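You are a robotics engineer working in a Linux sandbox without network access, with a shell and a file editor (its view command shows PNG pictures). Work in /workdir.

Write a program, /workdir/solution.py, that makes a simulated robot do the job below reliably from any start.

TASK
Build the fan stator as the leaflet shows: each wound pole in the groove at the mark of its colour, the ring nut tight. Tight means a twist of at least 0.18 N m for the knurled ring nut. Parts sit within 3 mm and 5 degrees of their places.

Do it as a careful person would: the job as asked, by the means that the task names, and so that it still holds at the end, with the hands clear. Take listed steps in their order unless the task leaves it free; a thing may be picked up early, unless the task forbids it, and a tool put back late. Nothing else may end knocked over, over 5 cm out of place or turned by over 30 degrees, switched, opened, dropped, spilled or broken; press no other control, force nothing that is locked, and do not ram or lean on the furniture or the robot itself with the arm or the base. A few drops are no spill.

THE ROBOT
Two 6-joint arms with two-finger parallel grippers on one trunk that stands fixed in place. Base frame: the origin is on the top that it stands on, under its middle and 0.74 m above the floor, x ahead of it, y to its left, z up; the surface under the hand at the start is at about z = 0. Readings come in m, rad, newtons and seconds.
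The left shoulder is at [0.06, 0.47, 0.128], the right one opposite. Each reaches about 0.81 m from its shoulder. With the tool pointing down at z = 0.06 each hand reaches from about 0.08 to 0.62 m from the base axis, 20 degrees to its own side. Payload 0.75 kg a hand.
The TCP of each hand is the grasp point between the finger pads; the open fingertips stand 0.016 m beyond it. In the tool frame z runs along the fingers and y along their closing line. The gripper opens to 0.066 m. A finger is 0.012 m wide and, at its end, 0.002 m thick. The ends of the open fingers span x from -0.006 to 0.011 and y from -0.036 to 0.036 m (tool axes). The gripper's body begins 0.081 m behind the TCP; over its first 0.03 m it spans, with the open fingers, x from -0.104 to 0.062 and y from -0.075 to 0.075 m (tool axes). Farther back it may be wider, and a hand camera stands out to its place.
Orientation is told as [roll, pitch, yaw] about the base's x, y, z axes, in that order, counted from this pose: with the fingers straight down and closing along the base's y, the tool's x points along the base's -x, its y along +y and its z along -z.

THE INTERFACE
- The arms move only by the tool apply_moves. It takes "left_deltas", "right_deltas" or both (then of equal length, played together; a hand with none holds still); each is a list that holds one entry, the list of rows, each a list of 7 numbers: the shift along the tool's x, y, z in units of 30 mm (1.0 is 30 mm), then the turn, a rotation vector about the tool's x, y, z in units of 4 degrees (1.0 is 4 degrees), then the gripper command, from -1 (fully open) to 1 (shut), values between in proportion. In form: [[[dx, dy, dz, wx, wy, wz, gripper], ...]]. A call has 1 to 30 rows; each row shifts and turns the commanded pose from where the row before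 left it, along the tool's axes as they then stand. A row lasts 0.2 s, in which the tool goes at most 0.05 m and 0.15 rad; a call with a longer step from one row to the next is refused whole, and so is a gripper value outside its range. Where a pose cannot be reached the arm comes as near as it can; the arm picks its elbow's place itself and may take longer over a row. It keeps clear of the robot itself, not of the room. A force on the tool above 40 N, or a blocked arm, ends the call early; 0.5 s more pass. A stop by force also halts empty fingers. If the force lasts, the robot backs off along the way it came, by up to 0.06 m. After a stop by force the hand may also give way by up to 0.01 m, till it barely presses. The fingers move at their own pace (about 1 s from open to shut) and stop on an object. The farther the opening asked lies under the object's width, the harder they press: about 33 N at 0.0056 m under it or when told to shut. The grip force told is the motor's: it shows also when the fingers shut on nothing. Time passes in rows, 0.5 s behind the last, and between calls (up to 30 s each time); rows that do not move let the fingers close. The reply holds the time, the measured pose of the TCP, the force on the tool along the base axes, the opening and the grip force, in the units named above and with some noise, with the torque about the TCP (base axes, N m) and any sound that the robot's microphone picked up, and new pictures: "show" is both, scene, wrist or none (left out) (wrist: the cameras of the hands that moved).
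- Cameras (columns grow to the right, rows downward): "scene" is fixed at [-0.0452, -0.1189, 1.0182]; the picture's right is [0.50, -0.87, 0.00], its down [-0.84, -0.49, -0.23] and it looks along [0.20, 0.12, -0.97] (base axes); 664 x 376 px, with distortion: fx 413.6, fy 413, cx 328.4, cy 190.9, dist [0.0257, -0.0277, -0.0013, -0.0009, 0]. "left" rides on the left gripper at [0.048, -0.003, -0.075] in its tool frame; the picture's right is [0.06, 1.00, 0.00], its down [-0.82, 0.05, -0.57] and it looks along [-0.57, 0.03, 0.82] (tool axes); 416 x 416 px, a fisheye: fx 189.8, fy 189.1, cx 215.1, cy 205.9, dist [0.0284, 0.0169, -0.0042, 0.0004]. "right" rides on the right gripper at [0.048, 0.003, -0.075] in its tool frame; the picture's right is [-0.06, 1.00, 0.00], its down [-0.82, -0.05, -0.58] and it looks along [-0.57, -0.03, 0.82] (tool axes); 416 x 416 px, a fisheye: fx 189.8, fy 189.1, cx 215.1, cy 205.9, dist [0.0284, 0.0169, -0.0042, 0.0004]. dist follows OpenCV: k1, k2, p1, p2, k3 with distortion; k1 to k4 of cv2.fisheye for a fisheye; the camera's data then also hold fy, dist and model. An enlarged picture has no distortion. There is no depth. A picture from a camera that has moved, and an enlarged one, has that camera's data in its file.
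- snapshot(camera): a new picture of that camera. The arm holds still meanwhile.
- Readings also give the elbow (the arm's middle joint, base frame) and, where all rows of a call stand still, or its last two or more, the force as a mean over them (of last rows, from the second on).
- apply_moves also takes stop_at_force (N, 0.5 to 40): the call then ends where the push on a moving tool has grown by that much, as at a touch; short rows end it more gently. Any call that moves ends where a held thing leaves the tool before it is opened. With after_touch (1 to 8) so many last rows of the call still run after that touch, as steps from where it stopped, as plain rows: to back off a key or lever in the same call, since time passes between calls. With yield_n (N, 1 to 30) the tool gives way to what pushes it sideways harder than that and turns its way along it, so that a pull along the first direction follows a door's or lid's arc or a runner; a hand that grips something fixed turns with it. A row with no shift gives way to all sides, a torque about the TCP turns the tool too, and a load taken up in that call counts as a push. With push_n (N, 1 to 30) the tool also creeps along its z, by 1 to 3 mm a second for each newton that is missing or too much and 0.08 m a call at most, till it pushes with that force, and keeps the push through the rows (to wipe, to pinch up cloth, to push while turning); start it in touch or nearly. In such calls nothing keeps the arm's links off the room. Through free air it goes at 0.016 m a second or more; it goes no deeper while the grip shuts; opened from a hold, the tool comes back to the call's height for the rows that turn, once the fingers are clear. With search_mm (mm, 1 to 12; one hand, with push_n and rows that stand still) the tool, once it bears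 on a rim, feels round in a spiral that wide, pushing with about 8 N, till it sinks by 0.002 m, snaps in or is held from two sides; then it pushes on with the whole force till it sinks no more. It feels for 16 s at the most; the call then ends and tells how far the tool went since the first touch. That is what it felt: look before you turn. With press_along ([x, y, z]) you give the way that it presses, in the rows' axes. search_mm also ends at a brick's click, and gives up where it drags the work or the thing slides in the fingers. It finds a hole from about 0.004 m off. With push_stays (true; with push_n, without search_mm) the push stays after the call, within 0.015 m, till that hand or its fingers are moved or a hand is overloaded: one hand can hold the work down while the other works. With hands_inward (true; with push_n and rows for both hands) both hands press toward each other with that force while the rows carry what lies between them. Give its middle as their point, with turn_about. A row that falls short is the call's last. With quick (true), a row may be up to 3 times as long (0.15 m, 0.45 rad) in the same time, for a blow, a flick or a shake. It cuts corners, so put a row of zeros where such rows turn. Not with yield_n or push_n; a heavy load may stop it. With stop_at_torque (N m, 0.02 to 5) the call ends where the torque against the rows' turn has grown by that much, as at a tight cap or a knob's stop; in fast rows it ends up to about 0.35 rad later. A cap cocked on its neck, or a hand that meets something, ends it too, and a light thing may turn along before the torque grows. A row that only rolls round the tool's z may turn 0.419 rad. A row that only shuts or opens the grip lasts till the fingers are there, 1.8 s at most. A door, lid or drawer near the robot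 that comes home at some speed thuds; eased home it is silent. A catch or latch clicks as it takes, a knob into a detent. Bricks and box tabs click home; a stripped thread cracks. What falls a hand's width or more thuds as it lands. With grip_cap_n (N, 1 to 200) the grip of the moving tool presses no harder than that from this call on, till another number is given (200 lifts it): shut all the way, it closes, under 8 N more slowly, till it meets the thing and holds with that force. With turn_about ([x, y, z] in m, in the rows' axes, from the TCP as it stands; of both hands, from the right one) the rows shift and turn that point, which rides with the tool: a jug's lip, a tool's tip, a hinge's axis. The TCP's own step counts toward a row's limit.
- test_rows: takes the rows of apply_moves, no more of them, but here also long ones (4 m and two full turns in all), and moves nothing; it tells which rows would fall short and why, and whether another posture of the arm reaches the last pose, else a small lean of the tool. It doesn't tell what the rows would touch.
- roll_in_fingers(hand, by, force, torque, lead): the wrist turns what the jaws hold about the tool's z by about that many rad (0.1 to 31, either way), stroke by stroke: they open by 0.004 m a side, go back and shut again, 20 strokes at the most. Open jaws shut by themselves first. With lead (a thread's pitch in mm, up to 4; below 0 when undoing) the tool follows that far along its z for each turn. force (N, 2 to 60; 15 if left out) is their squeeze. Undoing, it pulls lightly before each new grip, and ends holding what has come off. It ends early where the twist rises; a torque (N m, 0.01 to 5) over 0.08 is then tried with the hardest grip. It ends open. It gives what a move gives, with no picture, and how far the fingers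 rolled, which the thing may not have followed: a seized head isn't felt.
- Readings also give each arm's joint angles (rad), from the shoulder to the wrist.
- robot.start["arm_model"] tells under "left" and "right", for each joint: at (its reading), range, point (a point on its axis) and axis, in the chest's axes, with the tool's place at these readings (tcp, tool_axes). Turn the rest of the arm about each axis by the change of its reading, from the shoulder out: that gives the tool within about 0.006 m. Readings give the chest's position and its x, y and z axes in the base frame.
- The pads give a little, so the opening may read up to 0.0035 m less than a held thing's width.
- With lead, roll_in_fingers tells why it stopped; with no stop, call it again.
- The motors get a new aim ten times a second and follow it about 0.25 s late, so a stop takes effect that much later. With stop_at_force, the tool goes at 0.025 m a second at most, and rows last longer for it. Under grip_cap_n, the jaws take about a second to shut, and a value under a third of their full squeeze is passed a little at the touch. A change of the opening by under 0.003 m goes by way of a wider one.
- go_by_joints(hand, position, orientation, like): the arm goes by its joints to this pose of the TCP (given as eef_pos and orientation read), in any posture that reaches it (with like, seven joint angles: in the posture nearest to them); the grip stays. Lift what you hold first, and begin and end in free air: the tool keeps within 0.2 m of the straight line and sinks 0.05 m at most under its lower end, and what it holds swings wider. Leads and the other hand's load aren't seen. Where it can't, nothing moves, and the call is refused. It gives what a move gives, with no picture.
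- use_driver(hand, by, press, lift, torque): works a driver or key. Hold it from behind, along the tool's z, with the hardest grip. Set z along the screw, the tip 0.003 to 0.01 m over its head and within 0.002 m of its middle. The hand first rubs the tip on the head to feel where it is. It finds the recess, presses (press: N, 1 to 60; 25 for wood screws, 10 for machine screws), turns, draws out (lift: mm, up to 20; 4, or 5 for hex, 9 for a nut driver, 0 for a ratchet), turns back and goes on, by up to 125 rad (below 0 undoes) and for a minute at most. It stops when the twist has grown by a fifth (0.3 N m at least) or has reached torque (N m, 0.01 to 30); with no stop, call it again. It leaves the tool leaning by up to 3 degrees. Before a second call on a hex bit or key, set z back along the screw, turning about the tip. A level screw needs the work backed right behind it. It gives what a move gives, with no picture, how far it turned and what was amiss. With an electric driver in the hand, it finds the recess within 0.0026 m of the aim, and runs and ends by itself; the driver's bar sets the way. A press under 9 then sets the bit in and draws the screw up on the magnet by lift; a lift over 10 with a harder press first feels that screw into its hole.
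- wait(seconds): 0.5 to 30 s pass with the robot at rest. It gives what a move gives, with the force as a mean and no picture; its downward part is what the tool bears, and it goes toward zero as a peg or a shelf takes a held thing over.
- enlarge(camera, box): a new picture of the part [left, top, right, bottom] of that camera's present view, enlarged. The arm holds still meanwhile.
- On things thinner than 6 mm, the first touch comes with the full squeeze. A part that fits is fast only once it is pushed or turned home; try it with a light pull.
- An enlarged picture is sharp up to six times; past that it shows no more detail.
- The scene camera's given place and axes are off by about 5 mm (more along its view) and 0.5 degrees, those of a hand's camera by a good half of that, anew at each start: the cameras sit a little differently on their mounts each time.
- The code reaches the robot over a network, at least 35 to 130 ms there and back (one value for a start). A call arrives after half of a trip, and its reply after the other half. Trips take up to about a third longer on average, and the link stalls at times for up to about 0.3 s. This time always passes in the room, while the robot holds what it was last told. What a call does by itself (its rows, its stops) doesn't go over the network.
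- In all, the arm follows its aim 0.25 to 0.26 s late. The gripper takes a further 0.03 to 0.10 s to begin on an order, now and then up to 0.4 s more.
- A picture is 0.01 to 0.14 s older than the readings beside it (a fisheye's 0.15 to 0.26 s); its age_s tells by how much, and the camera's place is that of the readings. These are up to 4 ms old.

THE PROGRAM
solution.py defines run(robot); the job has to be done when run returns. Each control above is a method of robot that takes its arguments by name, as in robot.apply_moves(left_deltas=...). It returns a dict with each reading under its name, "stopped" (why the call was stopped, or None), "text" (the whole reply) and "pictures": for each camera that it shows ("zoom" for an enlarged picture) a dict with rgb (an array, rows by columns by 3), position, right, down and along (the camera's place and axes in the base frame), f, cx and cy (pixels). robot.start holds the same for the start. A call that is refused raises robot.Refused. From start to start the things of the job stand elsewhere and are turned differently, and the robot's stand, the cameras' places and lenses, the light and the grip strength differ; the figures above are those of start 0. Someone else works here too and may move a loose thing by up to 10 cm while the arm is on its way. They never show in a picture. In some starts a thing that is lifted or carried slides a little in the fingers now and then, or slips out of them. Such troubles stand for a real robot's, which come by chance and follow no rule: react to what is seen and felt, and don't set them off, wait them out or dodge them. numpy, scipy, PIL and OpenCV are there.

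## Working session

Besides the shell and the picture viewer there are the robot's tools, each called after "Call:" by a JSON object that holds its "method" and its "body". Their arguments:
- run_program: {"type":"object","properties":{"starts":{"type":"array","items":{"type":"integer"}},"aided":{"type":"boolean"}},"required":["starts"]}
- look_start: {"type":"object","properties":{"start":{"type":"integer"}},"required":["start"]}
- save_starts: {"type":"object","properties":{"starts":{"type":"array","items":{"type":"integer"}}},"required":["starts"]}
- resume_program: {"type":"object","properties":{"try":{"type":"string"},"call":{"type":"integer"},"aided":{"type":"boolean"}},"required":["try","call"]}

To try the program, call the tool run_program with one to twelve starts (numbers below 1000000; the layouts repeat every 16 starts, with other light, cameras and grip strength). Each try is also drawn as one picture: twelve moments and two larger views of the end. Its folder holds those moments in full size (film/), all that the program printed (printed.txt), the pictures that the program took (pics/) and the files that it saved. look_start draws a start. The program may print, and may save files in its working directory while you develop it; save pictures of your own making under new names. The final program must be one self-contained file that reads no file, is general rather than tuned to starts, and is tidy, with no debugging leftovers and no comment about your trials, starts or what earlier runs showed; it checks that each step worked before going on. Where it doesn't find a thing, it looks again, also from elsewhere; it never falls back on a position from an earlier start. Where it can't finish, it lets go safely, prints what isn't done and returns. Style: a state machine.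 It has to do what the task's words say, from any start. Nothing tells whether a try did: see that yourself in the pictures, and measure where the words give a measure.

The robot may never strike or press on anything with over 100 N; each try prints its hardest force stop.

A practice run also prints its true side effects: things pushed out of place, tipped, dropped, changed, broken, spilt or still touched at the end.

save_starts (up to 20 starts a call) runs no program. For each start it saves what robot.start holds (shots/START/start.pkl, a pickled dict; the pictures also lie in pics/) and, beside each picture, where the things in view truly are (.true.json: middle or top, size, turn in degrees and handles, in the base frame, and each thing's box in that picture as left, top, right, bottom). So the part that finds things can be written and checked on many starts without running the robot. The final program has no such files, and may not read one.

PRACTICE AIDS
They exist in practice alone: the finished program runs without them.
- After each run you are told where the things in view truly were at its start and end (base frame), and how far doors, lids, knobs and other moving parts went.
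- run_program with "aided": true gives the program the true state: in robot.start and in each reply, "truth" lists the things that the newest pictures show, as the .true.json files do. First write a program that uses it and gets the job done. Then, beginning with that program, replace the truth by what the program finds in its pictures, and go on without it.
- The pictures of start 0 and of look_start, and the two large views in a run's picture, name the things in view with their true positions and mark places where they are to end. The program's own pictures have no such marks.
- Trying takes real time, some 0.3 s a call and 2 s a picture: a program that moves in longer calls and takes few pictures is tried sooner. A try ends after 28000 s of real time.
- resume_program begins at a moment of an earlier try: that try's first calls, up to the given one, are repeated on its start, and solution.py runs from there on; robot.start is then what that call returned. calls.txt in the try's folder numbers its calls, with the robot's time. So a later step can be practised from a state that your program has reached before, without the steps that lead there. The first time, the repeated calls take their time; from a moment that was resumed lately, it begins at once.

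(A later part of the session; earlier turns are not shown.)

```bash
cd /workdir; cat src/c_camera.py src/d_finders.py
```

```text
# ---------------------------------------------------------------- pictures

TABLE_TINT = np.array([0.79, 1.0, 0.88])
# Tints are (red - green, green - blue) as shares of the brightness.
COLOUR = {NOTHING: (-0.02, 0.01), STEEL: (0.0, 0.0), BLACK: (0.0, 0.0), CREAM: (0.01, 0.065), BRASS: (0.04, 0.11),
          COPPER: (0.21, 0.15), RED: (0.35, 0.01), YELLOW: (0.08, 0.26), BLUE: (-0.09, -0.23)}
# Middle and half width of the hue in degrees, and the least strength of the tint.
HUES = {RED: (0, 13, 0.13), COPPER: (36, 22, 0.10), YELLOW: (75, 15, 0.14), BLUE: (248, 18, 0.12),
        BRASS: (75, 22, 0.05)}


class View:
    """One picture, white-balanced, with its lens and the camera's frame."""

    def __init__(self, picture, gains, frame):
        self.rgb = np.asarray(picture["rgb"], np.float32) * np.float32(gains)
        self.frame = frame
        self.focus = np.array([picture["f"], picture.get("fy", picture["f"])])
        self.middle = np.array([picture["cx"], picture["cy"]])
        self.model, self.dist = picture.get("model"), np.array(picture.get("dist", ()), float)
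        self.size = np.array(self.rgb.shape[1::-1])
        smooth = cv2.GaussianBlur(self.rgb, (0, 0), 0.7)
        red, green, blue = cv2.split(smooth)
        total = red + green + blue + 20
        self.chroma = cv2.merge([(red - green) / total, (green - blue) / total])
        self.light = np.log(smooth + 15)

    def share(self, material):
        """For each pixel, from 0 to 1, how much it has the colour of this material."""
        middle, half, least = HUES[material]
        strength, hue = cv2.cartToPolar(*cv2.split(self.chroma), angleInDegrees=True)
        off = np.abs((hue - middle + 180) % 360 - 180)
        return np.clip(0.5 + (half - off) / 6, 0, 1) * np.clip(0.5 + (strength / least - 1) * 2, 0, 1)

    def pixels(self, points):
        """Where points, given in the camera's frame, show in the picture."""
        if self.model == "fisheye":
            radius = norm(points[..., :2])
            angle = np.arctan2(radius, points[..., 2])
            bent = angle * np.polyval(np.r_[self.dist[::-1], 1], angle ** 2)
            flat = points[..., :2] * (bent / np.maximum(radius, 1e-9))[..., None]
        else:
            flat = points[..., :2] / np.maximum(points[..., 2:], 1e-4)
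            if self.model == "radial":
                square = np.minimum((flat ** 2).sum(-1, keepdims=True), 1.5)
                flat = flat * (1 + self.dist[0] * square + self.dist[1] * square ** 2)
        return flat * self.focus + self.middle

    def project(self, points):
        return self.pixels(apply(inverse(self.frame), points))

    def inside(self, pixels, margin=0):
        return ((pixels >= margin) & (pixels <= self.size - 1 - margin)).all(-1)

    def rays(self, pixels):
        """Directions in the camera's frame for pixels of an enlarged picture."""
        flat = (pixels - self.middle) / self.focus
        return unit(np.concatenate([flat, np.ones_like(flat[..., :1])], -1))


def sample(image, pixels):
    return cv2.remap(image, pixels.astype(np.float32), None, cv2.INTER_LINEAR, borderMode=cv2.BORDER_REPLICATE)


def camera_frame(picture):
    axes = np.array([picture["right"], picture["down"], picture["along"]]).T
    return pose(Rotation.from_matrix(axes).as_matrix(), picture["position"])


def white_balance(picture):
    """Channel gains that give the green bench its own tint."""
    rgb = np.asarray(picture["rgb"], float).reshape(-1, 3)
    bench = rgb[(rgb[:, 1] > 1.12 * rgb[:, 0]) & (rgb[:, 1] > 1.02 * rgb[:, 2]) & (rgb[:, 1] > 40) & (rgb[:, 1] < 230)]
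    return TABLE_TINT / np.median(bench / bench[:, 1:2], axis=0) if len(bench) > 2000 else np.ones(3)


class Fit:
    """Lays a shape's edges over those of an enlarged picture; poses are in the camera's frame."""

    def __init__(self, view, shape, colour=RED, screens=()):
        self.view, self.shape, self.screens = view, shape, screens
        self.tints = np.array([COLOUR[colour if m == PLASTIC else m] for m in range(len(COLOUR) + 1)], np.float32)

    def edges(self, frame):
        """Visible edge points with their pixels, normals and expected change of tint."""
        view, shape = self.view, self.shape
        wanted = view.inside(view.pixels(apply(frame, shape.points)), 3)
        points, across, behind, ahead = shape.outline(inverse(frame)[:3, 3], wanted)
        placed = apply(frame, points)
        free = np.ones(len(points), bool)
        for screen, place in self.screens:
            for side in (-0.5 * MM, 0.5 * MM):
                rays = unit(apply(frame, points + side * across)) @ place[:3, :3]
                free &= screen.cast(inverse(place)[:3, 3], rays)[0] > norm(placed) + 0.5 * MM
        pixels = view.pixels(placed)
        along = np.cross(unit(placed), across @ frame[:3, :3].T)
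        normals = unit(view.pixels(placed + 1e-4 * along) - pixels)[:, ::-1] * (1, -1)
        normals *= np.sign(((view.pixels(apply(frame, points + 1e-4 * across)) - pixels) * normals).sum(1))[:, None]
        return points[free], pixels[free], normals[free], (self.tints[ahead] - self.tints[behind])[free]

    def response(self, pixels, normals, change, offsets, width):
        """How well the picture shows each edge at each offset along its normal, about 1 for a clear one."""
        steps = np.arange(offsets[0] - width, offsets[-1] + width + 0.01, 0.5)
        line = pixels[:, None] + normals[:, None] * steps[:, None]
        aside = normals[:, None, ::-1] * (1.2, -1.2)
        count = round(2 * width)

        def contrast(image):
            total = np.cumsum(sum(sample(image, line + k * aside) for k in (-1, 0, 1)) / 3, axis=1)
            total = np.concatenate([0 * total[:, :1], total], axis=1)
            ahead = total[:, 2 * count + 1:] - total[:, count + 1:-count]
            return (ahead - total[:, count:-count - 1] + total[:, :-2 * count - 1]) / count

        size = norm(change)
        tinted = (contrast(self.view.chroma) * unit(change)[:, None]).sum(2) / np.maximum(size, 0.05)[:, None]
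        plain = norm(contrast(self.view.light)) / 0.5
        return np.where(size[:, None] > 0.12, np.maximum(tinted, 0), plain)

    def slide(self, frame, reach):
        """The pose moved across the picture, by at most reach, to where most edges agree."""
        points, pixels, normals, change = self.edges(frame)
        if len(points) < 20:
            return frame
        every = slice(None, None, max(1, len(points) // 350))
        pixels, normals, change = pixels[every], normals[every], change[every]
        centre = apply(frame, points.mean(0))
        span = reach * self.view.focus[0] / centre[2]
        grid = np.linspace(-span, span, 2 * int(min(span / 1.5, 15)) + 3)
        moves = np.stack(np.meshgrid(grid, grid), -1).reshape(-1, 2)
        width = max(1.5, grid[1] - grid[0])
        at, half = pixels[:, None] + moves, normals[:, None] * width
        size = norm(change)[:, None]
        tinted = ((sample(self.view.chroma, at + half) - sample(self.view.chroma, at - half)) * change[:, None]).sum(2)
        plain = norm(sample(self.view.light, at + half) - sample(self.view.light, at - half)) / 0.5
        score = np.where(size > 0.12, tinted / np.maximum(size, 0.05) ** 2, plain).clip(0, 0.8).mean(0)
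        move = moves[np.argmax(score * (1 - 0.05 * (norm(moves) / span) ** 2))]
        return shift(np.r_[move * centre[2] / self.view.focus, 0]) @ frame

    def refine(self, frame, reaches=(6, 4, 2.5, 2, 1.5), slack=(0.01, 0.2)):
        """Robust least squares on the edges; slack says how far (m, rad) the first guess may be off."""
        first, centre = frame, self.shape.centre
        prior = np.repeat(1 / np.array(slack), 3) * 3
        self.quality, self.count = 0.0, 0
        for reach in reaches:
            points, pixels, normals, change = self.edges(frame)
            if len(points) < 20:
                return frame
            offsets = np.arange(-2 * reach - 1, 2 * reach + 1.01) / 2
            response = self.response(pixels, normals, change, offsets, 1.0 if reach < 2.2 else min(reach / 2 // 0.5 * 0.5 + 0.5, 3))
            best = 1 + np.argmax((np.sqrt(response) * np.exp(-0.25 * (offsets / reach) ** 2))[:, 1:-1], axis=1)
            before, peak, after = (response[np.arange(len(best)), best + k] for k in (-1, 0, 1))
            found = offsets[best] + np.clip(0.25 * (before - after) / np.minimum(before - 2 * peak + after, -1e-6), -0.5, 0.5)
            strength = np.clip((peak - 0.06) / 0.3, 0, 1) * (peak >= np.maximum(before, after))
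            targets = pixels + normals * found[:, None]
            for _ in range(4):
                placed = apply(frame, points)
                miss = ((targets - self.view.pixels(placed)) * normals).sum(1)
                pull = np.c_[normals, -(normals * placed[:, :2]).sum(1) / placed[:, 2]] * self.view.focus[0] / placed[:, 2:]
                jacobian = np.c_[pull, np.cross(placed - apply(frame, centre), pull)]
                weight = strength / (1 + (miss / (0.3 * reach)) ** 2)
                weighted = jacobian.T * weight
                step = np.linalg.solve(weighted @ jacobian + np.diag(prior ** 2),
                                       weighted @ miss + prior ** 2 * difference(first, frame, centre))
                frame = nudged(frame, step, centre)
            self.quality, self.count = np.mean(strength * (np.abs(miss) < 1.0)), len(points)
        return frame
# ---------------------------------------------------------------- finding parts in a close picture

POLE = Shape(pole_solids(), 0.7)
# Which way is up, in its own frame, for a pole that stands, lies on a side or lies on its shoe.
POLE_RESTS = unit(np.array([(0, 0, 1), (-0.31, 0.95, 0), (-0.31, -0.95, 0), (-1, 0, 0)]))


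def facing(direction):
    """A camera's axes when it is swung to look along this direction."""
    return swing(Z, unit(direction))


def raster(count, cell):
    steps = (np.arange(count) - (count - 1) / 2) * cell
    return np.stack(np.meshgrid(steps, steps, [0.0]), -1)[:, :, 0]


class PoleFinder:
    """Gives a pole's whole pose: outlines from all sides make the guesses, edges refine them."""
    CELLS, CELL, PLAY, DISTANCE = 30, 2 * MM, 4, 0.15

    def __init__(self, count=260):
        height = 1 - (2 * np.arange(count) + 1) / count
        around = np.arange(count) * np.pi * (3 - 5 ** 0.5)
        self.sights = [facing(np.sqrt(1 - h * h) * heading(a) + h * Z) for h, a in zip(height, around)]
        rays = unit(raster(self.CELLS, self.CELL).reshape(-1, 3) + self.DISTANCE * Z)
        outlines = []
        for sight in self.sights:
            seen = POLE.material_of(POLE.cast(POLE.centre - self.DISTANCE * sight[:, 2], rays @ sight.T)[1])
            for material in (PLASTIC, COPPER):
                mask = (seen == material).astype(np.float32).reshape(self.CELLS, -1)
                outlines.append(cv2.GaussianBlur(mask, (0, 0), 0.5))
        self.outlines = np.array(outlines).reshape(count, -1)

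    def guesses(self, view, shares, point):
        """Likely poses, in the camera's frame, of the pole whose middle is near the point."""
        plastic, copper = (cv2.GaussianBlur(s, (0, 0), 0.35 * self.CELL * view.focus[0] / point[2]) for s in shares)
        gains = cv2.merge([2.0 * plastic - 0.8 + 0.2 * copper, 1.6 * copper - 0.7 + 0.2 * plastic])
        grid = raster(self.CELLS + 2 * self.PLAY, self.CELL)
        turns = [facing(point) @ turn(Z * a) for a in np.arange(0, 360, 12) * DEG]
        scores = []
        for axes in turns:
            patch = sample(gains, view.pixels(point + grid @ axes.T))
            windows = np.lib.stride_tricks.sliding_window_view(patch, (self.CELLS, self.CELLS), (0, 1))
            scores.append(self.outlines @ windows.reshape(-1, self.outlines.shape[1]).T)
        scores = np.array(scores)
        best, place = scores.max(2), scores.argmax(2)
        rotations = np.einsum("aij,bkj->abik", np.array(turns), np.array(self.sights))
        up = np.einsum("i,abij->abj", view.frame[2, :3], rotations)
        choices = [np.where(up @ rest > np.cos(16 * DEG), best, -1e9).argmax() for rest in POLE_RESTS]
        free = np.where(up[..., 2] > -0.4, best, -1e9).ravel()
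        for _ in range(4):
            choices.append(free.argmax())
            free[np.einsum("abij,ij->ab", rotations, rotations.reshape(-1, 3, 3)[choices[-1]]).ravel() > 2.8] = -1e9
        frames = []
        for a, b in (np.unravel_index(c, best.shape) for c in dict.fromkeys(choices)):
            if best[a, b] > 0.6 * best.max():
                row, column = np.array(divmod(place[a, b], 2 * self.PLAY + 1)) - self.PLAY
                middle = point + turns[a] @ np.array([column, row, 0]) * self.CELL
                frames.append(pose(rotations[a, b], middle - rotations[a, b] @ POLE.centre))
        return frames

    @staticmethod
    def agreement(view, shares, frame):
        """How well the plastic and the copper of a pole at this pose cover those of the picture, 0 to 1."""
        middle = apply(frame, POLE.centre)
        points = middle + raster(56, 1.05 * MM).reshape(-1, 3) @ facing(middle).T
        solid = POLE.cast(inverse(frame)[:3, 3], unit(points) @ frame[:3, :3])[1]
        near = cv2.dilate((solid >= 0).astype(np.uint8).reshape(56, 56), np.ones((7, 7))).ravel() > 0
        pixels = view.pixels(points)
        common = either = 0
        for material, share in zip((PLASTIC, COPPER), shares):
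            drawn = (POLE.material_of(solid) == material)[near & view.inside(pixels)]
            shown = sample(share, pixels[None])[0][near & view.inside(pixels)]
            common, either = common + (drawn * shown).sum(), either + np.maximum(drawn, shown).sum()
        return common / max(either, 1)

    def find(self, view, colour, point, known=None):
        """The pose in the base frame, and its score, of the pole of this colour near the point."""
        shares, fit = (view.share(colour), view.share(COPPER)), Fit(view, POLE, colour)
        to_camera = inverse(view.frame)
        middle = apply(to_camera, point)
        for radius in (36 * MM, 28 * MM):
            grid = middle + raster(40, radius / 20).reshape(-1, 3) @ facing(middle).T
            weight = sample(shares[0] + 0.5 * shares[1], view.pixels(grid)[None])[0] * (norm(grid - middle) < radius)
            if weight.sum() < 20:
                return None, 0.0
            middle = weight @ grid / weight.sum()
        frames = self.guesses(view, shares, middle)
        if known is not None:
            frames.append(fit.slide(to_camera @ known, 5 * MM))
        scale = view.focus[0] / middle[2] * MM
        found = []
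        for frame in frames:
            frame = fit.refine(frame, np.maximum(np.array([3, 2.2, 1.6, 1.2, 0.9, 0.7, 0.5, 0.4]) * scale, 1.5))
            placed = view.frame @ frame
            lowest = apply(placed, POLE.corners)[:, 2].min()
            resting = (POLE_RESTS @ placed[2, :3]).max() > np.cos(6 * DEG)
            score = self.agreement(view, shares, frame) + 0.5 * fit.quality + 0.02 * resting
            found.append((score - 10 * max(0, -lowest - 6 * MM), len(found), placed))
        return max(found)[::-2] if found else (None, 0.0)


RING, NUT = Shape(ring_solids(), 4.0), Shape(nut_solids(), 2.0)


def find_round(view, shape, point, known=None):
    """The pose in the base frame, and its score, of the ring or the nut near the point."""
    fit, to_camera = Fit(view, shape), inverse(view.frame)
    scale = view.focus[0] / apply(to_camera, point)[2] * MM
    leans = [np.zeros(3)] + [heading(a) * 30 * DEG for a in np.arange(6) * 60 * DEG]
    if shape is NUT:
        leans += [heading(a) * 80 * DEG for a in np.arange(8) * 45 * DEG]
    guesses = [pose(turn(lean), point) @ shift(-shape.centre) for lean in leans] + ([] if known is None else [known])
    found = []
    for guess in guesses:
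        frame = fit.slide(fit.slide(to_camera @ guess, 16 * MM), 3 * MM)
        frame = fit.refine(frame, np.maximum(np.array([1.6, 1.2, 0.9, 0.7, 0.5, 0.4]) * scale, 1.5), (0.01, 0.3))
        found.append((fit.quality, len(found), view.frame @ frame))
    return max(found)[::-2]
```

```bash
cd /workdir; cat src/e_arm.py src/f_calibration.py
```

```text
# ---------------------------------------------------------------- one arm: geometry, motion and camera

UPPER_ARM, FOREARM, HAND = np.array([0.0595, 0.0, 0.3]), 0.3, 0.1997
JOINTS = [0, 1, 3, 4, 5, 6]
WIDEST = 66 * MM
SAG, FRICTION = np.array([0, 0.042, 0.022, 0, 0, 0]), np.array([0.003, 0.016, 0.009, 0.003, 0.005, 0.003])


def spin(axis, angles):
    cross = np.cross(np.eye(3), axis)
    angles = np.asarray(angles)[..., None, None]
    return np.eye(3) + np.sin(angles) * cross + (1 - np.cos(angles)) * (cross @ cross)


class Arm:
    """Joint angles here are the true ones: the readings plus offsets that the camera has measured."""

    def __init__(self, robot, side):
        self.robot, self.side = robot, side
        model = robot.start["arm_model"][side]
        self.shoulder = np.add(model["point"][1], robot.start["chest position"])
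        self.signs = np.where([1, 0, 0, 1, 0, 1], -1.0 if side == "left" else 1.0, 1.0)
        self.limits = np.array(model["range"])[JOINTS].T
        self.offsets, self.bias, self.opening_asked = np.zeros(6), np.zeros(6), WIDEST
        self.read(robot.start)
        self.command = self.reading.copy()
        picture = robot.start["pictures"][side]
        self.mount = self.mount_given = inverse(self.tool) @ camera_frame(picture)
        self.gains = white_balance(picture)
        self.lens = View(picture, self.gains, self.camera)

    def links(self, joints):
        """Axes of upper arm and forearm, and the tool's frame, for one or many postures."""
        q = np.moveaxis(np.asarray(joints) * self.signs, -1, 0)
        upper = spin(Z, q[0]) @ spin(Y, q[1])
        fore = upper @ spin(Y, q[2])
        tool = np.zeros(q.shape[1:] + (4, 4))
        tool[..., :3, :3], tool[..., 3, 3] = fore @ spin(Z, q[3]) @ spin(Y, q[4]) @ spin(Z, q[5]), 1
        tool[..., :3, 3] = self.shoulder + upper @ UPPER_ARM + fore[..., 2] * FOREARM + tool[..., :3, 2] * HAND
        return upper, fore, tool

    def forward(self, joints):
        return self.links(joints)[2]

    def solve(self, tool):
        """Joint angles, elbow up, for one or many tool frames; not a number where out of reach."""
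        x, y, z = np.moveaxis(tool[..., :3, 3] - tool[..., :3, 2] * HAND - self.shoulder, -1, 0)
        length, crook = norm(UPPER_ARM), np.arctan2(UPPER_ARM[0], UPPER_ARM[2])
        cosine = (x * x + y * y + z * z - length ** 2 - FOREARM ** 2) / (2 * length * FOREARM)
        bend = np.arccos(np.where(np.abs(cosine) < 1, cosine, np.nan))
        waist = np.arctan2(y, x)
        lean = np.arctan2(np.hypot(x, y), z) - np.arctan2(FOREARM * np.sin(bend), length + FOREARM * np.cos(bend))
        wrist = spin(Y, -lean - bend) @ spin(Z, -waist) @ tool[..., :3, :3]
        return self.signs * np.stack([waist, lean - crook, bend + crook, np.arctan2(wrist[..., 1, 2], wrist[..., 0, 2]),
                                      np.arccos(np.clip(wrist[..., 2, 2], -1, 1)),
                                      np.arctan2(wrist[..., 2, 1], -wrist[..., 2, 0])], -1)

    @property
    def joints(self):
        return self.reading + self.offsets

    @property
    def tool(self):
        return self.forward(self.joints)

    @property
    def camera(self):
        return self.tool @ self.mount

    def read(self, reply):
        side = self.side
        rotation = Rotation.from_euler("xyz", reply[side + "_orientation"]).as_matrix() @ TOOL_DOWN
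        told = np.array(reply[side + "_joint angles"])[JOINTS]
        finer = wrapped(self.solve(pose(rotation, reply[side + "_eef_pos"])) - told)
        self.reading = told + finer if np.abs(finer).max() < 0.02 else told
        self.opening, self.squeeze = reply[side + "_opening"], reply[side + "_grip_force"]
        self.force = np.array(reply.get(side + "_mean force", reply[side + "_wrist_force"]))
        self.torque = np.array(reply[side + "_wrist_torque"])

    def send(self, commands, **options):
        """Plays commanded joint angles as rows; returns why the arm stopped early, or None."""
        frames = self.forward(np.vstack([self.command, commands]))
        grip = float(np.clip(1 - 2 * self.opening_asked / WIDEST, -1, 1))
        steps = [inverse(a) @ b for a, b in zip(frames, frames[1:])]
        rows = [[*map(float, np.r_[s[:3, 3] / 0.03, turn_vector(s[:3, :3]) / (4 * DEG)].round(9)), grip] for s in steps]
        for first in range(0, len(rows), 30):
            reply = self.robot.apply_moves(**{self.side + "_deltas": [rows[first:first + 30]]}, **options)
            self.read(reply)
            self.told = reply["text"]
            self.command = self.reading.copy() if reply["stopped"] else np.array(commands[:first + 30][-1])
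            if reply["stopped"]:
                return reply["stopped"]
        return None

    def synchronise(self):
        """Makes the commanded pose known exactly."""
        tool = self.forward(self.reading)
        self.command = self.reading.copy()
        self.read(self.robot.go_by_joints(
            hand=self.side, position=tool[:3, 3].tolist(), like=np.insert(self.reading, 2, 0).tolist(),
            orientation=Rotation.from_matrix(tool[:3, :3] @ TOOL_DOWN).as_euler("xyz").tolist()))

    def timed(self, path, stride):
        """Rows along a path of postures, at most stride (m) each, that start and end gently."""
        fine = np.vstack([np.linspace(a, b, 12, endpoint=False) for a, b in zip(path, path[1:])] + [path[-1]])
        frames = self.forward(fine)
        turns = np.arccos(np.clip((np.einsum("nij,nij->n", frames[1:, :3, :3], frames[:-1, :3, :3]) - 1) / 2, -1, 1))
        cost = np.max([norm(np.diff(frames[:, :3, 3], axis=0)) / stride, turns / min(0.135, 5 * stride),
                       np.abs(np.diff(fine, axis=0)).max(1) / 0.16], axis=0)
        done = np.r_[0, np.cumsum(cost + 1e-9)]
        count = int(done[-1]) + 2
        speeds = np.minimum(np.minimum(np.arange(count), np.arange(count)[::-1]) + 0.5, 1)
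        marks = np.cumsum(speeds) / speeds.sum() * done[-1]
        return np.stack([np.interp(marks, done, column) for column in fine.T], -1)

    def lag(self, joints, directions):
        """By how much weight and friction leave each joint off its command after a move in these directions."""
        reach = norm((self.forward(joints)[:3, 3] - self.shoulder)[:2])
        return SAG * (reach + 0.05) - FRICTION * directions + self.bias

    def follow(self, path, stride=0.045, **options):
        """Goes from where the arm is through the postures, with commands that lead each joint by its friction."""
        wanted = self.timed(np.vstack([self.joints, path]), stride)
        lag, anchor, directions = self.reading - self.command, self.joints, np.zeros(6)
        commands = []
        for joints in wanted:
            moving = np.abs(joints - anchor) > 0.002
            directions = np.where(moving, np.sign(joints - anchor), directions)
            anchor = np.where(moving, joints, anchor)
            commands.append(joints - self.offsets - np.where(directions, self.lag(joints, directions), lag))
        stopped = self.send(self.spaced(np.array(commands)), **options)
        if not stopped and not options:
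            self.bias += np.where(directions, 0.5 * np.clip(self.joints - wanted[-1], -0.01, 0.01), 0)
        return stopped

    def land(self, goal):
        """Comes to a nearby posture with a small run-up of every joint, so that friction acts alike each time."""
        jacobian_up = np.array([1, 1, -1, 1, 1, 1])
        final = goal - self.offsets - self.lag(goal, jacobian_up)
        run_up = jacobian_up * (2 * FRICTION + 0.01)
        stopped = self.send(self.spaced(np.array([final - run_up * share for share in (1, 1, 0.6, 0.35, 0.2, 0.1, 0.05, 0)])))
        self.bias += 0.7 * np.clip(self.joints - goal, -0.015, 0.015)
        return stopped

    def spaced(self, commands):
        """The commands, with rows put in wherever a step is longer than a row may be."""
        ends = np.vstack([self.command, commands])
        frames = self.forward(ends)
        steps = np.array([difference(b, a) for a, b in zip(frames, frames[1:])])
        counts = np.maximum(norm(steps[:, :3]) / 0.047, norm(steps[:, 3:]) / 0.142).astype(int) + 1
        return np.vstack([np.linspace(a, b, n + 1)[1:] for a, b, n in zip(ends, ends[1:], counts)])

    def line(self, goal, start=None):
        """Postures along the straight way to a tool frame."""
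        start = self.tool if start is None else start
        step = difference(goal, start)
        count = int(norm(step[:3]) / 0.01 + norm(step[3:]) / 0.1) + 2
        return self.solve(np.array([nudged(start, step * s) for s in np.linspace(0, 1, count)[1:]]))

    def grip(self, opening, **options):
        self.opening_asked = opening
        return self.send([self.command], **options)

    def snapshot(self):
        return View(self.robot.snapshot(camera=self.side)["pictures"][self.side], self.gains, self.camera)

    def close_up(self, point, radius):
        """An enlarged picture of the ball round the point, or None where the camera can't see it."""
        middle = apply(inverse(self.camera), point)
        if middle[2] < 0.45 * norm(middle):
            return None
        rim = self.lens.pixels(middle + radius * np.array([X, Y, -X, -Y]) @ facing(middle).T)
        half = int(np.clip(np.ptp(rim, axis=0).max() / 2, 35, 150))
        left, top = np.clip((rim.min(0) + rim.max(0)) / 2, half, self.lens.size - half).astype(int) - half
        box = [int(left), int(top), int(left + 2 * half), int(top + 2 * half)]
        return View(self.robot.enlarge(camera=self.side, box=box)["pictures"]["zoom"], self.gains, self.camera)
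# ---------------------------------------------------------------- the hub as the yardstick of both arms

HUB = Shape(hub_solids(), 1.5)
MARK_PLACES = np.array([heading(PITCH * k) * MARK_RADIUS + Z * DISC_TOP for k in range(GROOVES)])


def blobs(mask, least):
    _, _, stats, middles = cv2.connectedComponentsWithStats(mask.astype(np.uint8))
    return middles[1:][stats[1:, cv2.CC_STAT_AREA] >= least]


def hub_by_marks(view, frame):
    """The hub's pose in the camera's frame, from a rough one and its coloured marks; None if too few show."""
    expected = view.pixels(apply(frame, MARK_PLACES))
    scale = view.focus[0] / frame[2, 3] * MM
    spots = [np.vstack([blobs(view.share(colour) > 0.5, 25 * scale ** 2), [(1e4, 1e4)]]) for colour in MARKS]
    best, matches = 0, []
    for move in (spot - expected[k] for k in range(GROOVES) for spot in spots[k % 3][:-1]):
        gaps = [norm(spots[k % 3] - expected[k] - move) / scale for k in range(GROOVES)]
        score = sum(max(0, 11 - gap.min()) for gap in gaps)
        if score > best and norm(move) < 60 * scale:
            best, matches = score, [(k, spots[k % 3][gap.argmin()]) for k, gap in enumerate(gaps) if gap.min() < 11]
    if len(matches) < 5:
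        return None
    numbers, pixels = map(np.array, zip(*matches))

    def misses(step):
        return np.r_[(view.pixels(apply(nudged(frame, step), MARK_PLACES[numbers])) - pixels).ravel(), step * np.repeat([30, 8], 3)]

    return nudged(frame, least_squares(misses, np.zeros(6), loss="soft_l1", x_scale=0.01).x)


class Calibration:
    """Finds the hub's place, the joints' offsets and the cameras' seats from pictures of the hub."""
    DOUBT = np.r_[0.03, 0.02, 0.02, 0.05, 0.05, 0.05, [0.003] * 3, [0.006] * 3]

    def __init__(self, arms, hub):
        self.arms, self.hub, self.sightings = arms, hub, []
        self.values = np.zeros(24)

    def add(self, arm, seen):
        """Takes in a pose of the hub in the camera's frame."""
        self.sightings.append((self.arms.index(arm), arm.reading, seen))
        first = self.hub

        def settings(x):
            return x[:24].reshape(2, 12), nudged(first, np.r_[x[24:26], 0, 0, 0, x[26]])

        def misses(x):
            values, hub = settings(x)
            out = [(values / self.DOUBT).ravel(), x[24:]]
            for index, reading, frame in self.sightings:
                one = self.arms[index]
                camera = one.forward(reading + values[index, :6]) @ nudged(one.mount_given, values[index, 6:])
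                out.append(difference(camera @ frame, hub, 0.03 * Z) / np.repeat([1 * MM, 0.3 * DEG], 3))
            return np.concatenate(out)

        x = least_squares(misses, np.r_[self.values, 0, 0, 0], loss="soft_l1", f_scale=2, x_scale=0.01, max_nfev=12).x
        values, self.hub = settings(x)
        self.values = x[:24]
        for one, value in zip(self.arms, values):
            one.offsets, one.mount = value[:6], nudged(one.mount_given, value[6:])
```

```bash
cd /workdir; for f in lib harness x1 x5 x6 x7 x8 layouts mont plot; do echo "### $f"; cat dev/$f.py; done; cat runs/017_start6/calls.txt | tail -12 | cut -c1-250; cat runs/017_start6/printed.txt | tail -30 | cut -c1-400
```

```text
### lib
import glob, pickle, sys, os, time
for _f in sorted(glob.glob('/workdir/src/[a-y]_*.py')):
    exec(compile(open(_f).read(), _f, 'exec'))
sys.path.insert(0, '/workdir/dev')
from mont import mont
np.set_printoptions(suppress=True, linewidth=200, precision=2)
def overlay(fit, frame, k=1.5, im=None, col=(255, 255, 0), crop=False):
    if im is None: im = cv2.resize((255 * (fit.view.rgb.clip(0, 255) / 255) ** 0.8).astype(np.uint8)[:, :, ::-1], None, fx=k, fy=k, interpolation=cv2.INTER_CUBIC)
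    U = fit.edges(frame)[1]
    for u in U:
        x, y = np.round((u + .5) * k - .5).astype(int); im[y:y + 1, x:x + 1] = col
    if crop and len(U):
        c = ((U.min(0) + U.max(0)) / 2 * k); r = (U.max(0) - U.min(0)).max() * k / 2 + 12
        im = cv2.getRectSubPix(im, (int(2 * r), int(2 * r)), tuple(np.round(c) + .5 * (1 - int(2 * r) % 2)))
    return im
### harness
"""dev only: logs calls, pickles checkpoints"""
import pickle, time, cv2, numpy as np
class Logged:
    def __init__(s, robot, base=0):
        s.r = robot; s.start = robot.start; s.Refused = robot.Refused; s.log = []; s.f = open('log.txt', 'w'); s.base = base; s.t = robot.start.get('t', 0); s.truth = {}; s.t0 = time.time(); s.note(robot.start)
    def note(s, r):
        if r.get('truth'): s.last_truth = r['truth']
        for t in r.get('truth') or []: s.truth[(t['name'], tuple(t['centre']))] = t
    def p(s, *a): print('[%d t%.0f]' % (s.n, s.t), *a, file=s.f, flush=True)
    @property
    def n(s): return s.base + len(s.log)
    def __getattr__(s, name):
        if name.startswith('_') or name in ('r', 'last_truth'): raise AttributeError(name)
        def call(**k):
            t = time.time(); r = getattr(s.r, name)(**k); s.t = r.get('t', s.t); s.note(r)
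            s.log.append((name, k, r, time.time() - t)); return r
        return call
    def save(s): pickle.dump((s.start, s.log), open('log.pkl', 'wb'))
def save_view(view, name): cv2.imwrite(name + '.png', (255 * (view.rgb.clip(0, 255) / 255) ** 0.8).astype(np.uint8)[:, :, ::-1])
### x1
from lib import *
from harness import *
def groove(hub, k): return hub @ pose(turn(Z * PITCH * k), Z * DISC_TOP)
def settle(arm, goal, R, tol=0.0012, n=4):
    for i in range(n):
        d = difference(goal, arm.tool); R.p('  settle', i, np.round(d * 1e3, 1), 'dq', np.round((arm.solve(goal) - arm.joints) * 1e3, 1), 'lag', np.round((arm.reading - arm.command) * 1e3, 1))
        if norm(d[:3]) < tol: break
        arm.land(arm.solve(goal))
def run(robot):
    R = Logged(robot)
    try:
        arms = [Arm(R, s) for s in ('left', 'right')]; L, Rt = arms
        for a, s in zip(arms, (1, -1)):
            a.synchronise(); R.p('sync lag', (a.reading - a.command) * 1e3)
            a.follow(a.solve(np.array([tool_down(0, [.30, .5 * (a.tool[1, 3] + s * .42), .22]), tool_down(0, [.36, s * .42, .2])])))
        R.snapshot(camera='scene')
        c = [t for t in R.truth.values() if 'hub' in t['name']][0]['centre']
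        cal = Calibration(arms, pose(turn(Z * np.pi), [c[0], c[1], 0])); a = L
        for yaw, H, d, tilt in ((-60, .16, .04, 0), (10, .19, .06, -12), (90, .14, .0, 0), (-140, .14, .06, 12), (-205, .15, .0, 8)):
            T = tool_down(yaw * DEG, cal.hub[:3, 3] + Z * H - d * heading(yaw * DEG)) @ pose(turn(Y * tilt * DEG))
            if np.isnan(a.solve(T)).any(): R.p('skip'); continue
            a.follow([a.solve(T)]); R.p('err', np.round(difference(T, a.tool) * 1e3, 1))
            v = a.close_up(cal.hub[:3, 3], 0.09); f = hub_by_marks(v, inverse(v.frame) @ cal.hub)
            if f is None: R.p('no marks'); continue
            F = Fit(v, HUB); f = F.refine(f); R.p('hub', F.quality, np.round(difference(v.frame @ f, cal.hub) * 1e3, 1))
            cal.add(a, f); R.p(np.round(cal.values[:12] * 1e3, 1), cal.hub[:3, 3], c)
        pf = PoleFinder()
        t = [t for t in R.truth.values() if 'red wound' in t['name'] and t['centre'][1] > .15][0]; R.p(t)
        P = pose(turn(Z * t['yaw'] * DEG), t['centre']) @ shift(-POLE.centre)
        G = tool_down(0, [47.4 * MM, 0, 47 * MM])
        a.follow([a.solve(shift(Z * .09) @ P @ G)])
        for up in (0.05, 0.0):
            v = a.close_up(apply(P, POLE.centre), 0.04); P, s = pf.find(v, RED, apply(P, POLE.centre)); R.p('pole', s, apply(P, POLE.centre), turn_vector(P[:3, :3]) / DEG)
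            cv2.imwrite(f'pole{up}.png', overlay(Fit(v, POLE, RED), inverse(v.frame) @ P))
            if up: a.opening_asked = 0.036
            a.follow(a.line(shift(Z * up) @ P @ G), 0.02); settle(a, shift(Z * up) @ P @ G, R)
        save_view(a.close_up(apply(P, POLE.centre), 0.045), 'before')
        a.grip(0.0); R.p('grip', a.opening, a.squeeze)
        save_view(a.close_up(apply(P, POLE.centre), 0.045), 'gripped')
        a.follow(a.line(shift(Z * .08) @ a.tool), 0.02)
        v = a.close_up(apply(a.tool @ inverse(G), POLE.centre), 0.035); save_view(v, 'lifted')
        F = Fit(v, POLE, RED); f = inverse(a.mount) @ inverse(G); f = F.refine(F.slide(f, .005), (12, 8, 6, 4, 3, 2, 2)); cv2.imwrite('lifted_fit.png', overlay(F, f))
        held = a.mount @ f; R.p('held', F.quality, np.round(difference(inverse(held), G) * 1e3, 1))
        goal = shift(Z * .030) @ groove(cal.hub, 0) @ inverse(held)
        a.follow([a.solve(shift(Z * .04) @ goal)]); a.follow(a.line(goal), 0.01); settle(a, goal, R)
        save_view(a.close_up(apply(groove(cal.hub, 0), [.02, 0, .025]), 0.033), 'over'); save_view(a.close_up(apply(groove(cal.hub, 0), [.02, 0, .025]), 0.08), 'over_wide'); save_view(a.snapshot(), 'over_all')
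        for x in arms: x.robot = None
        pickle.dump((R.n, arms, cal, held), open('/workdir/dev/state_x1.pkl', 'wb')); R.p('saved')
    finally:
        R.save()
### x5
from lib import *
from harness import *
from x1 import groove
TIP = np.array([23, 0, 5]) * MM
def fingers(arm):
    o = arm.opening / 2 / MM
    F = Shape([(np.array([(x, s * (o + y), z) for x, y, z in [(-6, 0, 16.5), (6.5, 0, 16.5), (-6, 2.5, 16.5), (6.5, 2.5, 16.5), (-10, 0, -40), (22, 0, -40), (-10, 28, -40), (22, 28, -40)]]), BLACK) for s in (1, -1)], 50)
    return F, inverse(arm.mount)
def measure(R, a, cal, held, k, name):
    v = a.close_up(apply(a.tool @ held, [.024, 0, .02]), 0.036); fs = fingers(a)
    F = Fit(v, POLE, RED, [fs]); f = F.refine(F.slide(inverse(a.mount) @ held, .003), (8, 6, 4, 3, 2, 2))
    H = Fit(v, HUB, RED, [fs, (POLE, f)]); h = H.refine(H.slide(inverse(v.frame) @ cal.hub, .004), (6, 4, 3, 2, 2), (.003, .01))
    rel = inverse(groove(h, k)) @ f; d = difference(rel, np.eye(4), TIP)
    R.p(name, 'q %.2f %.2f' % (F.quality, H.quality), 'rel', np.round(d[:3] * 1e3, 2), np.round(d[3:] / DEG, 1), 'slip', np.round(difference(a.mount @ f, held, TIP) * 1e3, 1), 'F', a.force)
    cv2.imwrite(name + '.png', overlay(H, h, im=overlay(F, f), col=(255, 0, 255)))
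    return a.mount @ f, v.frame @ h
def load(robot):
    n, arms, cal, held = pickle.load(open('/workdir/dev/state_x1.pkl', 'rb')); R = Logged(robot, n)
    for x in arms: x.robot = R
    return R, arms[0], cal, held
def run(robot):
    R, a, cal, held = load(robot)
    try:
        h2, hub = measure(R, a, cal, held, 0, 'a')
        goal = groove(hub, 0) @ shift([.0005, .0015, .023]) @ inverse(h2)
        a.follow(a.line(goal), .004); measure(R, a, cal, held, 0, 'b')
        r = R.apply_moves(left_deltas=[[[0] * 6 + [1]] * 3], push_n=6, search_mm=3); a.read(r); R.p(r['text'].split('chest axes')[1]); measure(R, a, cal, held, 0, 'c')
    finally:
        R.save()
### x6
from x5 import *
def extra(r): return [l for l in r['text'].split('\n') if not l.startswith(('t:', 'left_', 'right_', 'chest', 'left joints', 'right joints'))]
def run(robot):
    R, a, cal, held = load(robot); rng = np.random.default_rng(2)
    try:
        for i in range(12):
            h2, hub = measure(R, a, cal, held, 0, f'{i}a'); held = h2
            off = np.r_[rng.uniform(-1, 1, 2) * (1.0 if i < 4 else 1.8), 22.5] * MM
            goal = groove(hub, 0) @ shift(off) @ inverse(h2)
            a.follow(a.line(goal), .004); measure(R, a, cal, held, 0, f'{i}b')
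            r = R.apply_moves(left_deltas=[[[0] * 6 + [1]] * 3], push_n=(6, 3, 10)[i % 3], search_mm=3); a.read(r); R.p(extra(r)); measure(R, a, cal, held, 0, f'{i}c')
            a.synchronise()
            s = a.follow(a.line(shift(Z * (groove(hub, 0) @ shift(Z * .031) @ inverse(h2) - a.tool)[2, 3]) @ a.tool), .005); R.p('pull', s, a.opening, a.force)
            if a.opening < .005: break
    finally:
        R.save()
### x7
from lib import *
from harness import *
def calibrate(R, a, cal):
    s = 1 if a.side == 'left' else -1
    for yaw, H, d, tilt in ((-60, .16, .04, 0), (10, .19, .06, -12), (90, .14, .0, 0), (-140, .14, .06, 12), (-205, .15, .0, 8)):
        yaw *= s; T = tool_down(yaw * DEG, cal.hub[:3, 3] + Z * H - d * heading(yaw * DEG)) @ pose(turn(Y * tilt * DEG))
        if np.isnan(a.solve(T)).any(): continue
        a.follow([a.solve(T)])
        v = a.close_up(cal.hub[:3, 3], 0.09); f = hub_by_marks(v, inverse(v.frame) @ cal.hub)
        if f is None: R.p('no marks'); continue
        F = Fit(v, HUB); f = F.refine(f); cal.add(a, f)
def run(robot):
    R = Logged(robot); V = []
    try:
        arms = [Arm(R, s) for s in ('left', 'right')]; L, a = arms
        a.synchronise(); a.follow([a.solve(tool_down(0, [.3, -.15, .22]))]); a.snapshot()
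        c = [t for t in R.truth.values() if 'hub' in t['name']][0]['centre']
        if c[1] > -.03:
            L.synchronise(); L.follow(L.solve(np.array([tool_down(0, [.33, .5 * (L.tool[1, 3] + .42), .22]), tool_down(0, [.4, .42, .2])])))
        cal = Calibration(arms, pose(turn(Z * np.pi), [c[0], c[1], 0])); calibrate(R, a, cal)
        a.follow([a.solve(tool_down(0, [.25, -.25, .22]))]); a.snapshot()
        for name in ('connection', 'nut'):
            t = [t for t in R.truth.values() if name in t['name']][0]; c = np.array(t['centre'])
            for yaw, up, back, tilt in ((0, .1, .0, 0), (60, .06, .0, 0), (60, .035, .0, 0), (-30, .07, .05, -25)):
                T = tool_down(yaw * DEG, c + Z * up - back * heading(yaw * DEG)) @ pose(turn(Y * tilt * DEG)); a.follow([a.solve(T)])
                V.append((t, a.close_up(c, .036 if name == 'connection' else .022)))
            a.follow(a.line(shift(Z * .06) @ a.tool))
        for x in arms: x.robot = None
        pickle.dump((R.n, arms, cal, list(R.truth.values())), open('state.pkl', 'wb')); R.p('saved')
    finally:
        pickle.dump(V, open('V.pkl', 'wb')); R.save()
### x8
from x5 import *
from x6 import extra
def load(robot, path):
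    n, arms, cal, *rest = pickle.load(open(path, 'rb')); R = Logged(robot, n)
    for x in arms: x.robot = R
    return (R, arms, cal, *rest)
def store(R, arms, cal, *rest, name='state.pkl'):
    for x in arms: x.robot = None
    pickle.dump((R.n, arms, cal, *rest), open(name, 'wb')); R.p('saved', name)
    for x in arms: x.robot = R
def measure(R, a, cal, S, held, name):
    v = a.close_up(apply(a.tool @ held, [0, 0, .005]), 0.045); fs = fingers(a)
    F = Fit(v, S, RED, [fs]); f = F.refine(F.slide(inverse(a.mount) @ held, .003), (8, 6, 4, 3, 2, 2))
    w = a.close_up(apply(cal.hub, [0, 0, .02]), 0.075)
    H = Fit(w, HUB, RED, [fs, (S, f)]); h = H.refine(H.slide(inverse(v.frame) @ cal.hub, .004), (6, 4, 3, 2, 2), (.003, .01))
    rel = inverse(h) @ f
    R.p(name, 'q %.2f %.2f' % (F.quality, H.quality), 'rel', np.round(rel[:3, 3] * 1e3, 2), np.round(rel[:2, 2] / DEG, 1), 'held', np.round((a.mount @ f)[:3, 3] * 1e3, 1), np.round((a.mount @ f)[:2, 2] / DEG, 1), 'F', a.force, 'op', a.opening, 'z', a.tool[2, 3])
    cv2.imwrite(name + '.png', np.hstack([overlay(F, f, 1), overlay(H, h, 1)]))
    return a.mount @ f, v.frame @ h
def pick(R, a, S, c, zg, opening):
    a.opening_asked = opening; a.follow([a.solve(tool_down(0, c + Z * .07))])
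    P, s = find_round(a.close_up(c, .04 if S is RING else .028), S, c); R.p('found', s, P[:3, 3], P[:2, 2])
    T = tool_down(0, P[:3, 3] + Z * zg); a.follow(a.line(shift(Z * .02) @ T), .02); a.follow(a.line(T), .007); R.p('err', difference(T, a.tool) * 1e3)
    a.grip(0); R.p(a.opening, a.squeeze); held = inverse(a.tool) @ P
    a.follow(a.line(shift(Z * .09) @ a.tool), .02); return held
def over(a, hub, held, z, off=(0, 0)):
    P = a.tool @ held; return pose(swing(P[:3, 2], hub[:3, 2]) @ P[:3, :3], apply(hub, [*off, z])) @ inverse(held)
def run(robot):
    R, arms, cal, T = load(robot, '/workdir/runs/016_start6/state.pkl'); a = arms[1]
    try:
        C = {n: np.array([t for t in T if n in t['name']][0]['centre']) + [-.008, .007, 0] for n in ('conn', 'nut')}
        held = pick(R, a, RING, C['conn'], .018, .066)
        a.follow([a.solve(over(a, cal.hub, held, .085))]); held, hub = measure(R, a, cal, RING, held, 'r1')
        a.land(a.solve(over(a, hub, held, .074))); held, hub = measure(R, a, cal, RING, held, 'r2')
        a.follow(a.line(over(a, hub, held, .049)), .003); held, hub = measure(R, a, cal, RING, held, 'r3')
        a.grip(.060); a.follow(a.line(shift(Z * .07) @ a.tool), .02)
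        v = a.close_up(apply(hub, Z * .05), .04); P, s = find_round(v, RING, apply(hub, Z * .048)); R.p('ring', s, (inverse(hub) @ P)[:3, 3] * 1e3); save_view(v, 'ring_on')
        held = pick(R, a, NUT, C['nut'], .018, .044)
        a.follow([a.solve(over(a, cal.hub, held, .085))]); held, hub = measure(R, a, cal, NUT, held, 'n1')
        a.land(a.solve(over(a, hub, held, .072))); held, hub = measure(R, a, cal, NUT, held, 'n2')
        store(R, arms, cal, held, hub)
        r = R.apply_moves(right_deltas=[[[0] * 6 + [1]] * 10], push_n=4); a.read(r); R.p(extra(r)); measure(R, a, cal, NUT, held, 'n3')
        for i in range(4):
            r = R.roll_in_fingers(hand='right', by=6.28, force=20, torque=.3, lead=1.75); a.read(r); R.p(extra(r), a.torque, R.log[-1][3]); held, hub = measure(R, a, cal, NUT, held, f'n{i+4}')
    finally:
        R.save()
### layouts
import json,glob,pickle
import numpy as np
def layout(i):
    T={}
    for f in glob.glob(f'/workdir/shots/{i}/pics/*.true.json')+glob.glob(f'/workdir/shots/{i}/*.true.json'):
        d=json.load(open(f))
        d=d if isinstance(d,list) else d.get('things',d)
        for t in d: T[(t['name'],tuple(t['centre']))]=t
    return list(T.values())
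if __name__=='__main__':
    import matplotlib; matplotlib.use('Agg')
### mont
import sys, cv2, numpy as np, glob, os
def mont(ims, cols, out='/tmp/m.png', size=None, names=None):
    if size: ims = [cv2.resize(i, (int(i.shape[1] * size / i.shape[0]), size), interpolation=cv2.INTER_AREA if size < i.shape[0] else cv2.INTER_CUBIC) for i in ims]
    H = max(i.shape[0] for i in ims); W = max(i.shape[1] for i in ims); rows = -(-len(ims) // cols)
    M = np.zeros((H * rows, W * cols, 3), np.uint8)
    for k, i in enumerate(ims):
        y, x = k // cols * H, k % cols * W; M[y:y + i.shape[0], x:x + i.shape[1]] = i
        if names: cv2.putText(M, str(names[k]), (x + 3, y + 14), 0, 0.45, (255, 0, 255), 1)
    cv2.imwrite(out, M)
if __name__ == '__main__':
    fs = sys.argv[3:]
    mont([cv2.imread(f) for f in fs], int(sys.argv[1]), size=int(sys.argv[2]) or None, names=[os.path.basename(f)[:-4] for f in fs])
### plot
import cv2, numpy as np
COL=[(200,0,0),(0,0,220),(0,150,0),(0,140,255),(200,0,200),(120,120,0),(0,0,0),(128,128,128)]
def plot(series,title='',w=330,h=240,line=False,equal=False):
    im=np.full((h,w,3),255,np.uint8); S=[(np.asarray(s[0],float),np.asarray(s[1],float)) for s in series]
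    xs=np.concatenate([s[0] for s in S]); ys=np.concatenate([s[1] for s in S]); x0,x1,y0,y1=xs.min(),xs.max()+1e-9,ys.min(),ys.max()+1e-9
    if equal:
        k=max((x1-x0)/(w-50),(y1-y0)/(h-40)); x1=x0+k*(w-50); y1=y0+k*(h-40)
    f=lambda x,y:(int(42+(x-x0)/(x1-x0)*(w-50)),int(h-20-(y-y0)/(y1-y0)*(h-40)))
    def ticks(a,b):
        st=10**np.floor(np.log10((b-a)/2.5)); st*=[m for m in (1,2,5,10) if (b-a)/(st*m)<7][0]; return np.arange(np.ceil(a/st),np.floor(b/st)+1)*st
    for t in ticks(x0,x1): cv2.line(im,f(t,y0),f(t,y1),(225,)*3); cv2.putText(im,'%g'%t,(f(t,y0)[0]-10,h-5),0,.35,(0,0,0))
    for t in ticks(y0,y1): cv2.line(im,f(x0,t),f(x1,t),(225,)*3); cv2.putText(im,'%g'%t,(1,f(x0,t)[1]+4),0,.35,(0,0,0))
    for i,(x,y) in enumerate(S):
        P=[f(a,b) for a,b in zip(x,y)]
        for p in P: cv2.circle(im,p,1 if len(P)>60 or line else 2,COL[i%8],-1)
        if line and len(P)>1: cv2.polylines(im,[np.array(P)],False,COL[i%8],1,cv2.LINE_AA)
    cv2.putText(im,title,(45,13),0,.42,(0,0,0)); return im
70 158.1 s roll_in_fingers
71 158.1 s enlarge
72 158.2 s enlarge
73 178.3 s roll_in_fingers
74 178.4 s enlarge
75 178.5 s enlarge
76 207.7 s roll_in_fingers
77 207.8 s enlarge
78 207.9 s enlarge
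79 236.4 s roll_in_fingers
80 236.5 s enlarge
81 236.6 s enlarge
```

View /workdir/start0/pics/000_scene.png

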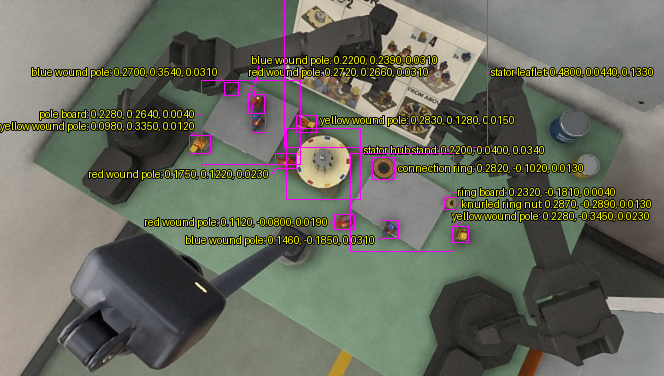

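```bash
cd /workdir; cat runs/017_start6/log.txt | cut -c1-700; ls runs/017_start6; cat start0/pics/000_scene.true.json 2>/dev/null | head -50; ls start0 start0/pics shots | head -50
```

```text
[38 t55] found 0.34296373 [ 0.31 -0.14  0.01] [ 0.01 -0.01]
[40 t59] err [ 0.39 -0.41  1.72  2.18 -4.8  -3.57]
[41 t60] 0.0518 32.8
[45 t64] r1 q 0.35 0.63 rel [-1.16 -3.53 86.  ] [-0.2  0.9] held [-1.1 -0.8 13.9] [-0.6 -1.3] F [-2.4 -5.  -1.3] op 0.0518 z 0.10042843369989576
[48 t66] r2 q 0.34 0.63 rel [-0.62 -2.18 76.72] [-0.  -1.9] held [-1.1 -0.5 14. ] [-0.7  1.1] F [-1.5 -4.  -1.3] op 0.0518 z 0.09131686388732671
[51 t69] r3 q 0.35 0.57 rel [ 0.08  0.55 47.69] [ 0.  -0.4] held [-1.1 -0.5 13.9] [-0.6  1.2] F [ 1.8  6.3 -0.7] op 0.0518 z 0.062382392540480724
[54 t73] ring 0.39799306 [-0.05 -1.14 43.98]
[56 t75] found 0.4704172 [ 0.35 -0.25  0.01] [ 0.02 -0.02]
[58 t79] err [ 0.58  1.34  1.38  3.53 -4.93 -0.2 ]
[59 t80] 0.0266 33.1
[63 t84] n1 q 0.48 0.44 rel [-0.23 -0.33 86.87] [ 0.6 -0.7] held [-0.6 -0.8 14.4] [-0.5 -0.1] F [-2.9 -5.1 -2. ] op 0.0266 z 0.10220284637759955
[66 t87] n2 q 0.44 0.47 rel [-1.09 -1.77 74.37] [-0.7 -0.9] held [-0.1 -0.9 13.8] [-1.3  0.8] F [ 0.2 -0.7  0.2] op 0.0266 z 0.08885965627926018
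[66 t87] saved state.pkl
[67 t90] []
[69 t90] n3 q 0.52 0.51 rel [-0.96 -2.15 67.81] [-0.7 -0.2] held [-0.2 -0.9 13.9] [-1.3  0.5] F [-0.04 -0.61  4.7 ] op 0.0266 z 0.08219301257664896
[70 t158] ['fingers rolled: 6.283', 'strokes: 7'] [ 0.06 -0.03 -0.01] 35.97165322303772
[72 t158] n4 q 0.14 0.43 rel [-0.72 -2.04 49.92] [ 2.3 -0. ] held [ 0.2 -1.6 11.9] [-1.7  0.1] F [0.85 0.8  0.68] op 0.0659 z 0.06250502011191933
[73 t178] ['fingers rolled: 6.283', 'strokes: 3'] [-0.07  0.06 -0.04] 11.488677024841309
[75 t178] n5 q 0.29 0.40 rel [ 0.55  0.45 48.89] [-1.4 -0.6] held [ 0.5 -1.  13. ] [-1.9  0.2] F [0.63 1.   0.13] op 0.0659 z 0.06253677073403219
[76 t208] ['fingers rolled: 6.283', 'strokes: 4'] [ 0.1  -0.03 -0.03] 15.265373229980469
[78 t208] n6 q 0.27 0.41 rel [ 1.64 -0.51 51.55] [-1.8  2.2] held [0.3 0.7 9.2] [-2.1 -2.8] F [ 0.04  0.43 -0.79] op 0.0659 z 0.061512050687832304
[79 t236] ['fingers rolled: 6.283', 'strokes: 4'] [ 0.11 -0.02  0.03] 17.219662189483643
[81 t236] n7 q 0.19 0.44 rel [ 3.06 -0.38 53.74] [-3.   2.2] held [2.9 0.8 9.9] [-3.5 -3. ] F [-0.99 -1.92 -0.78] op 0.0659 z 0.06435871833737405
calls.txt
film
film.png
log.pkl
log.txt
n1.png
n2.png
n3.png
n4.png
n5.png
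n6.png
n7.png
pics
printed.txt
r1.png
r2.png
r3.png
ring_on.png
solution.py
state.pkl
shots:
0
1
10
11
12
13
14
15
2
3
4
5
6
7
8
9

start0:
pics

start0/pics:
000_left.json
000_left.png
000_right.json
000_right.png
000_scene.json
000_scene.png
```

```bash
cd /workdir; python3 dev/mont.py 2 330 runs/017_start6/n2.png runs/017_start6/n3.png runs/017_start6/n4.png runs/017_start6/n5.png runs/017_start6/n6.png runs/017_start6/n7.png
```

```text
(no output)
```

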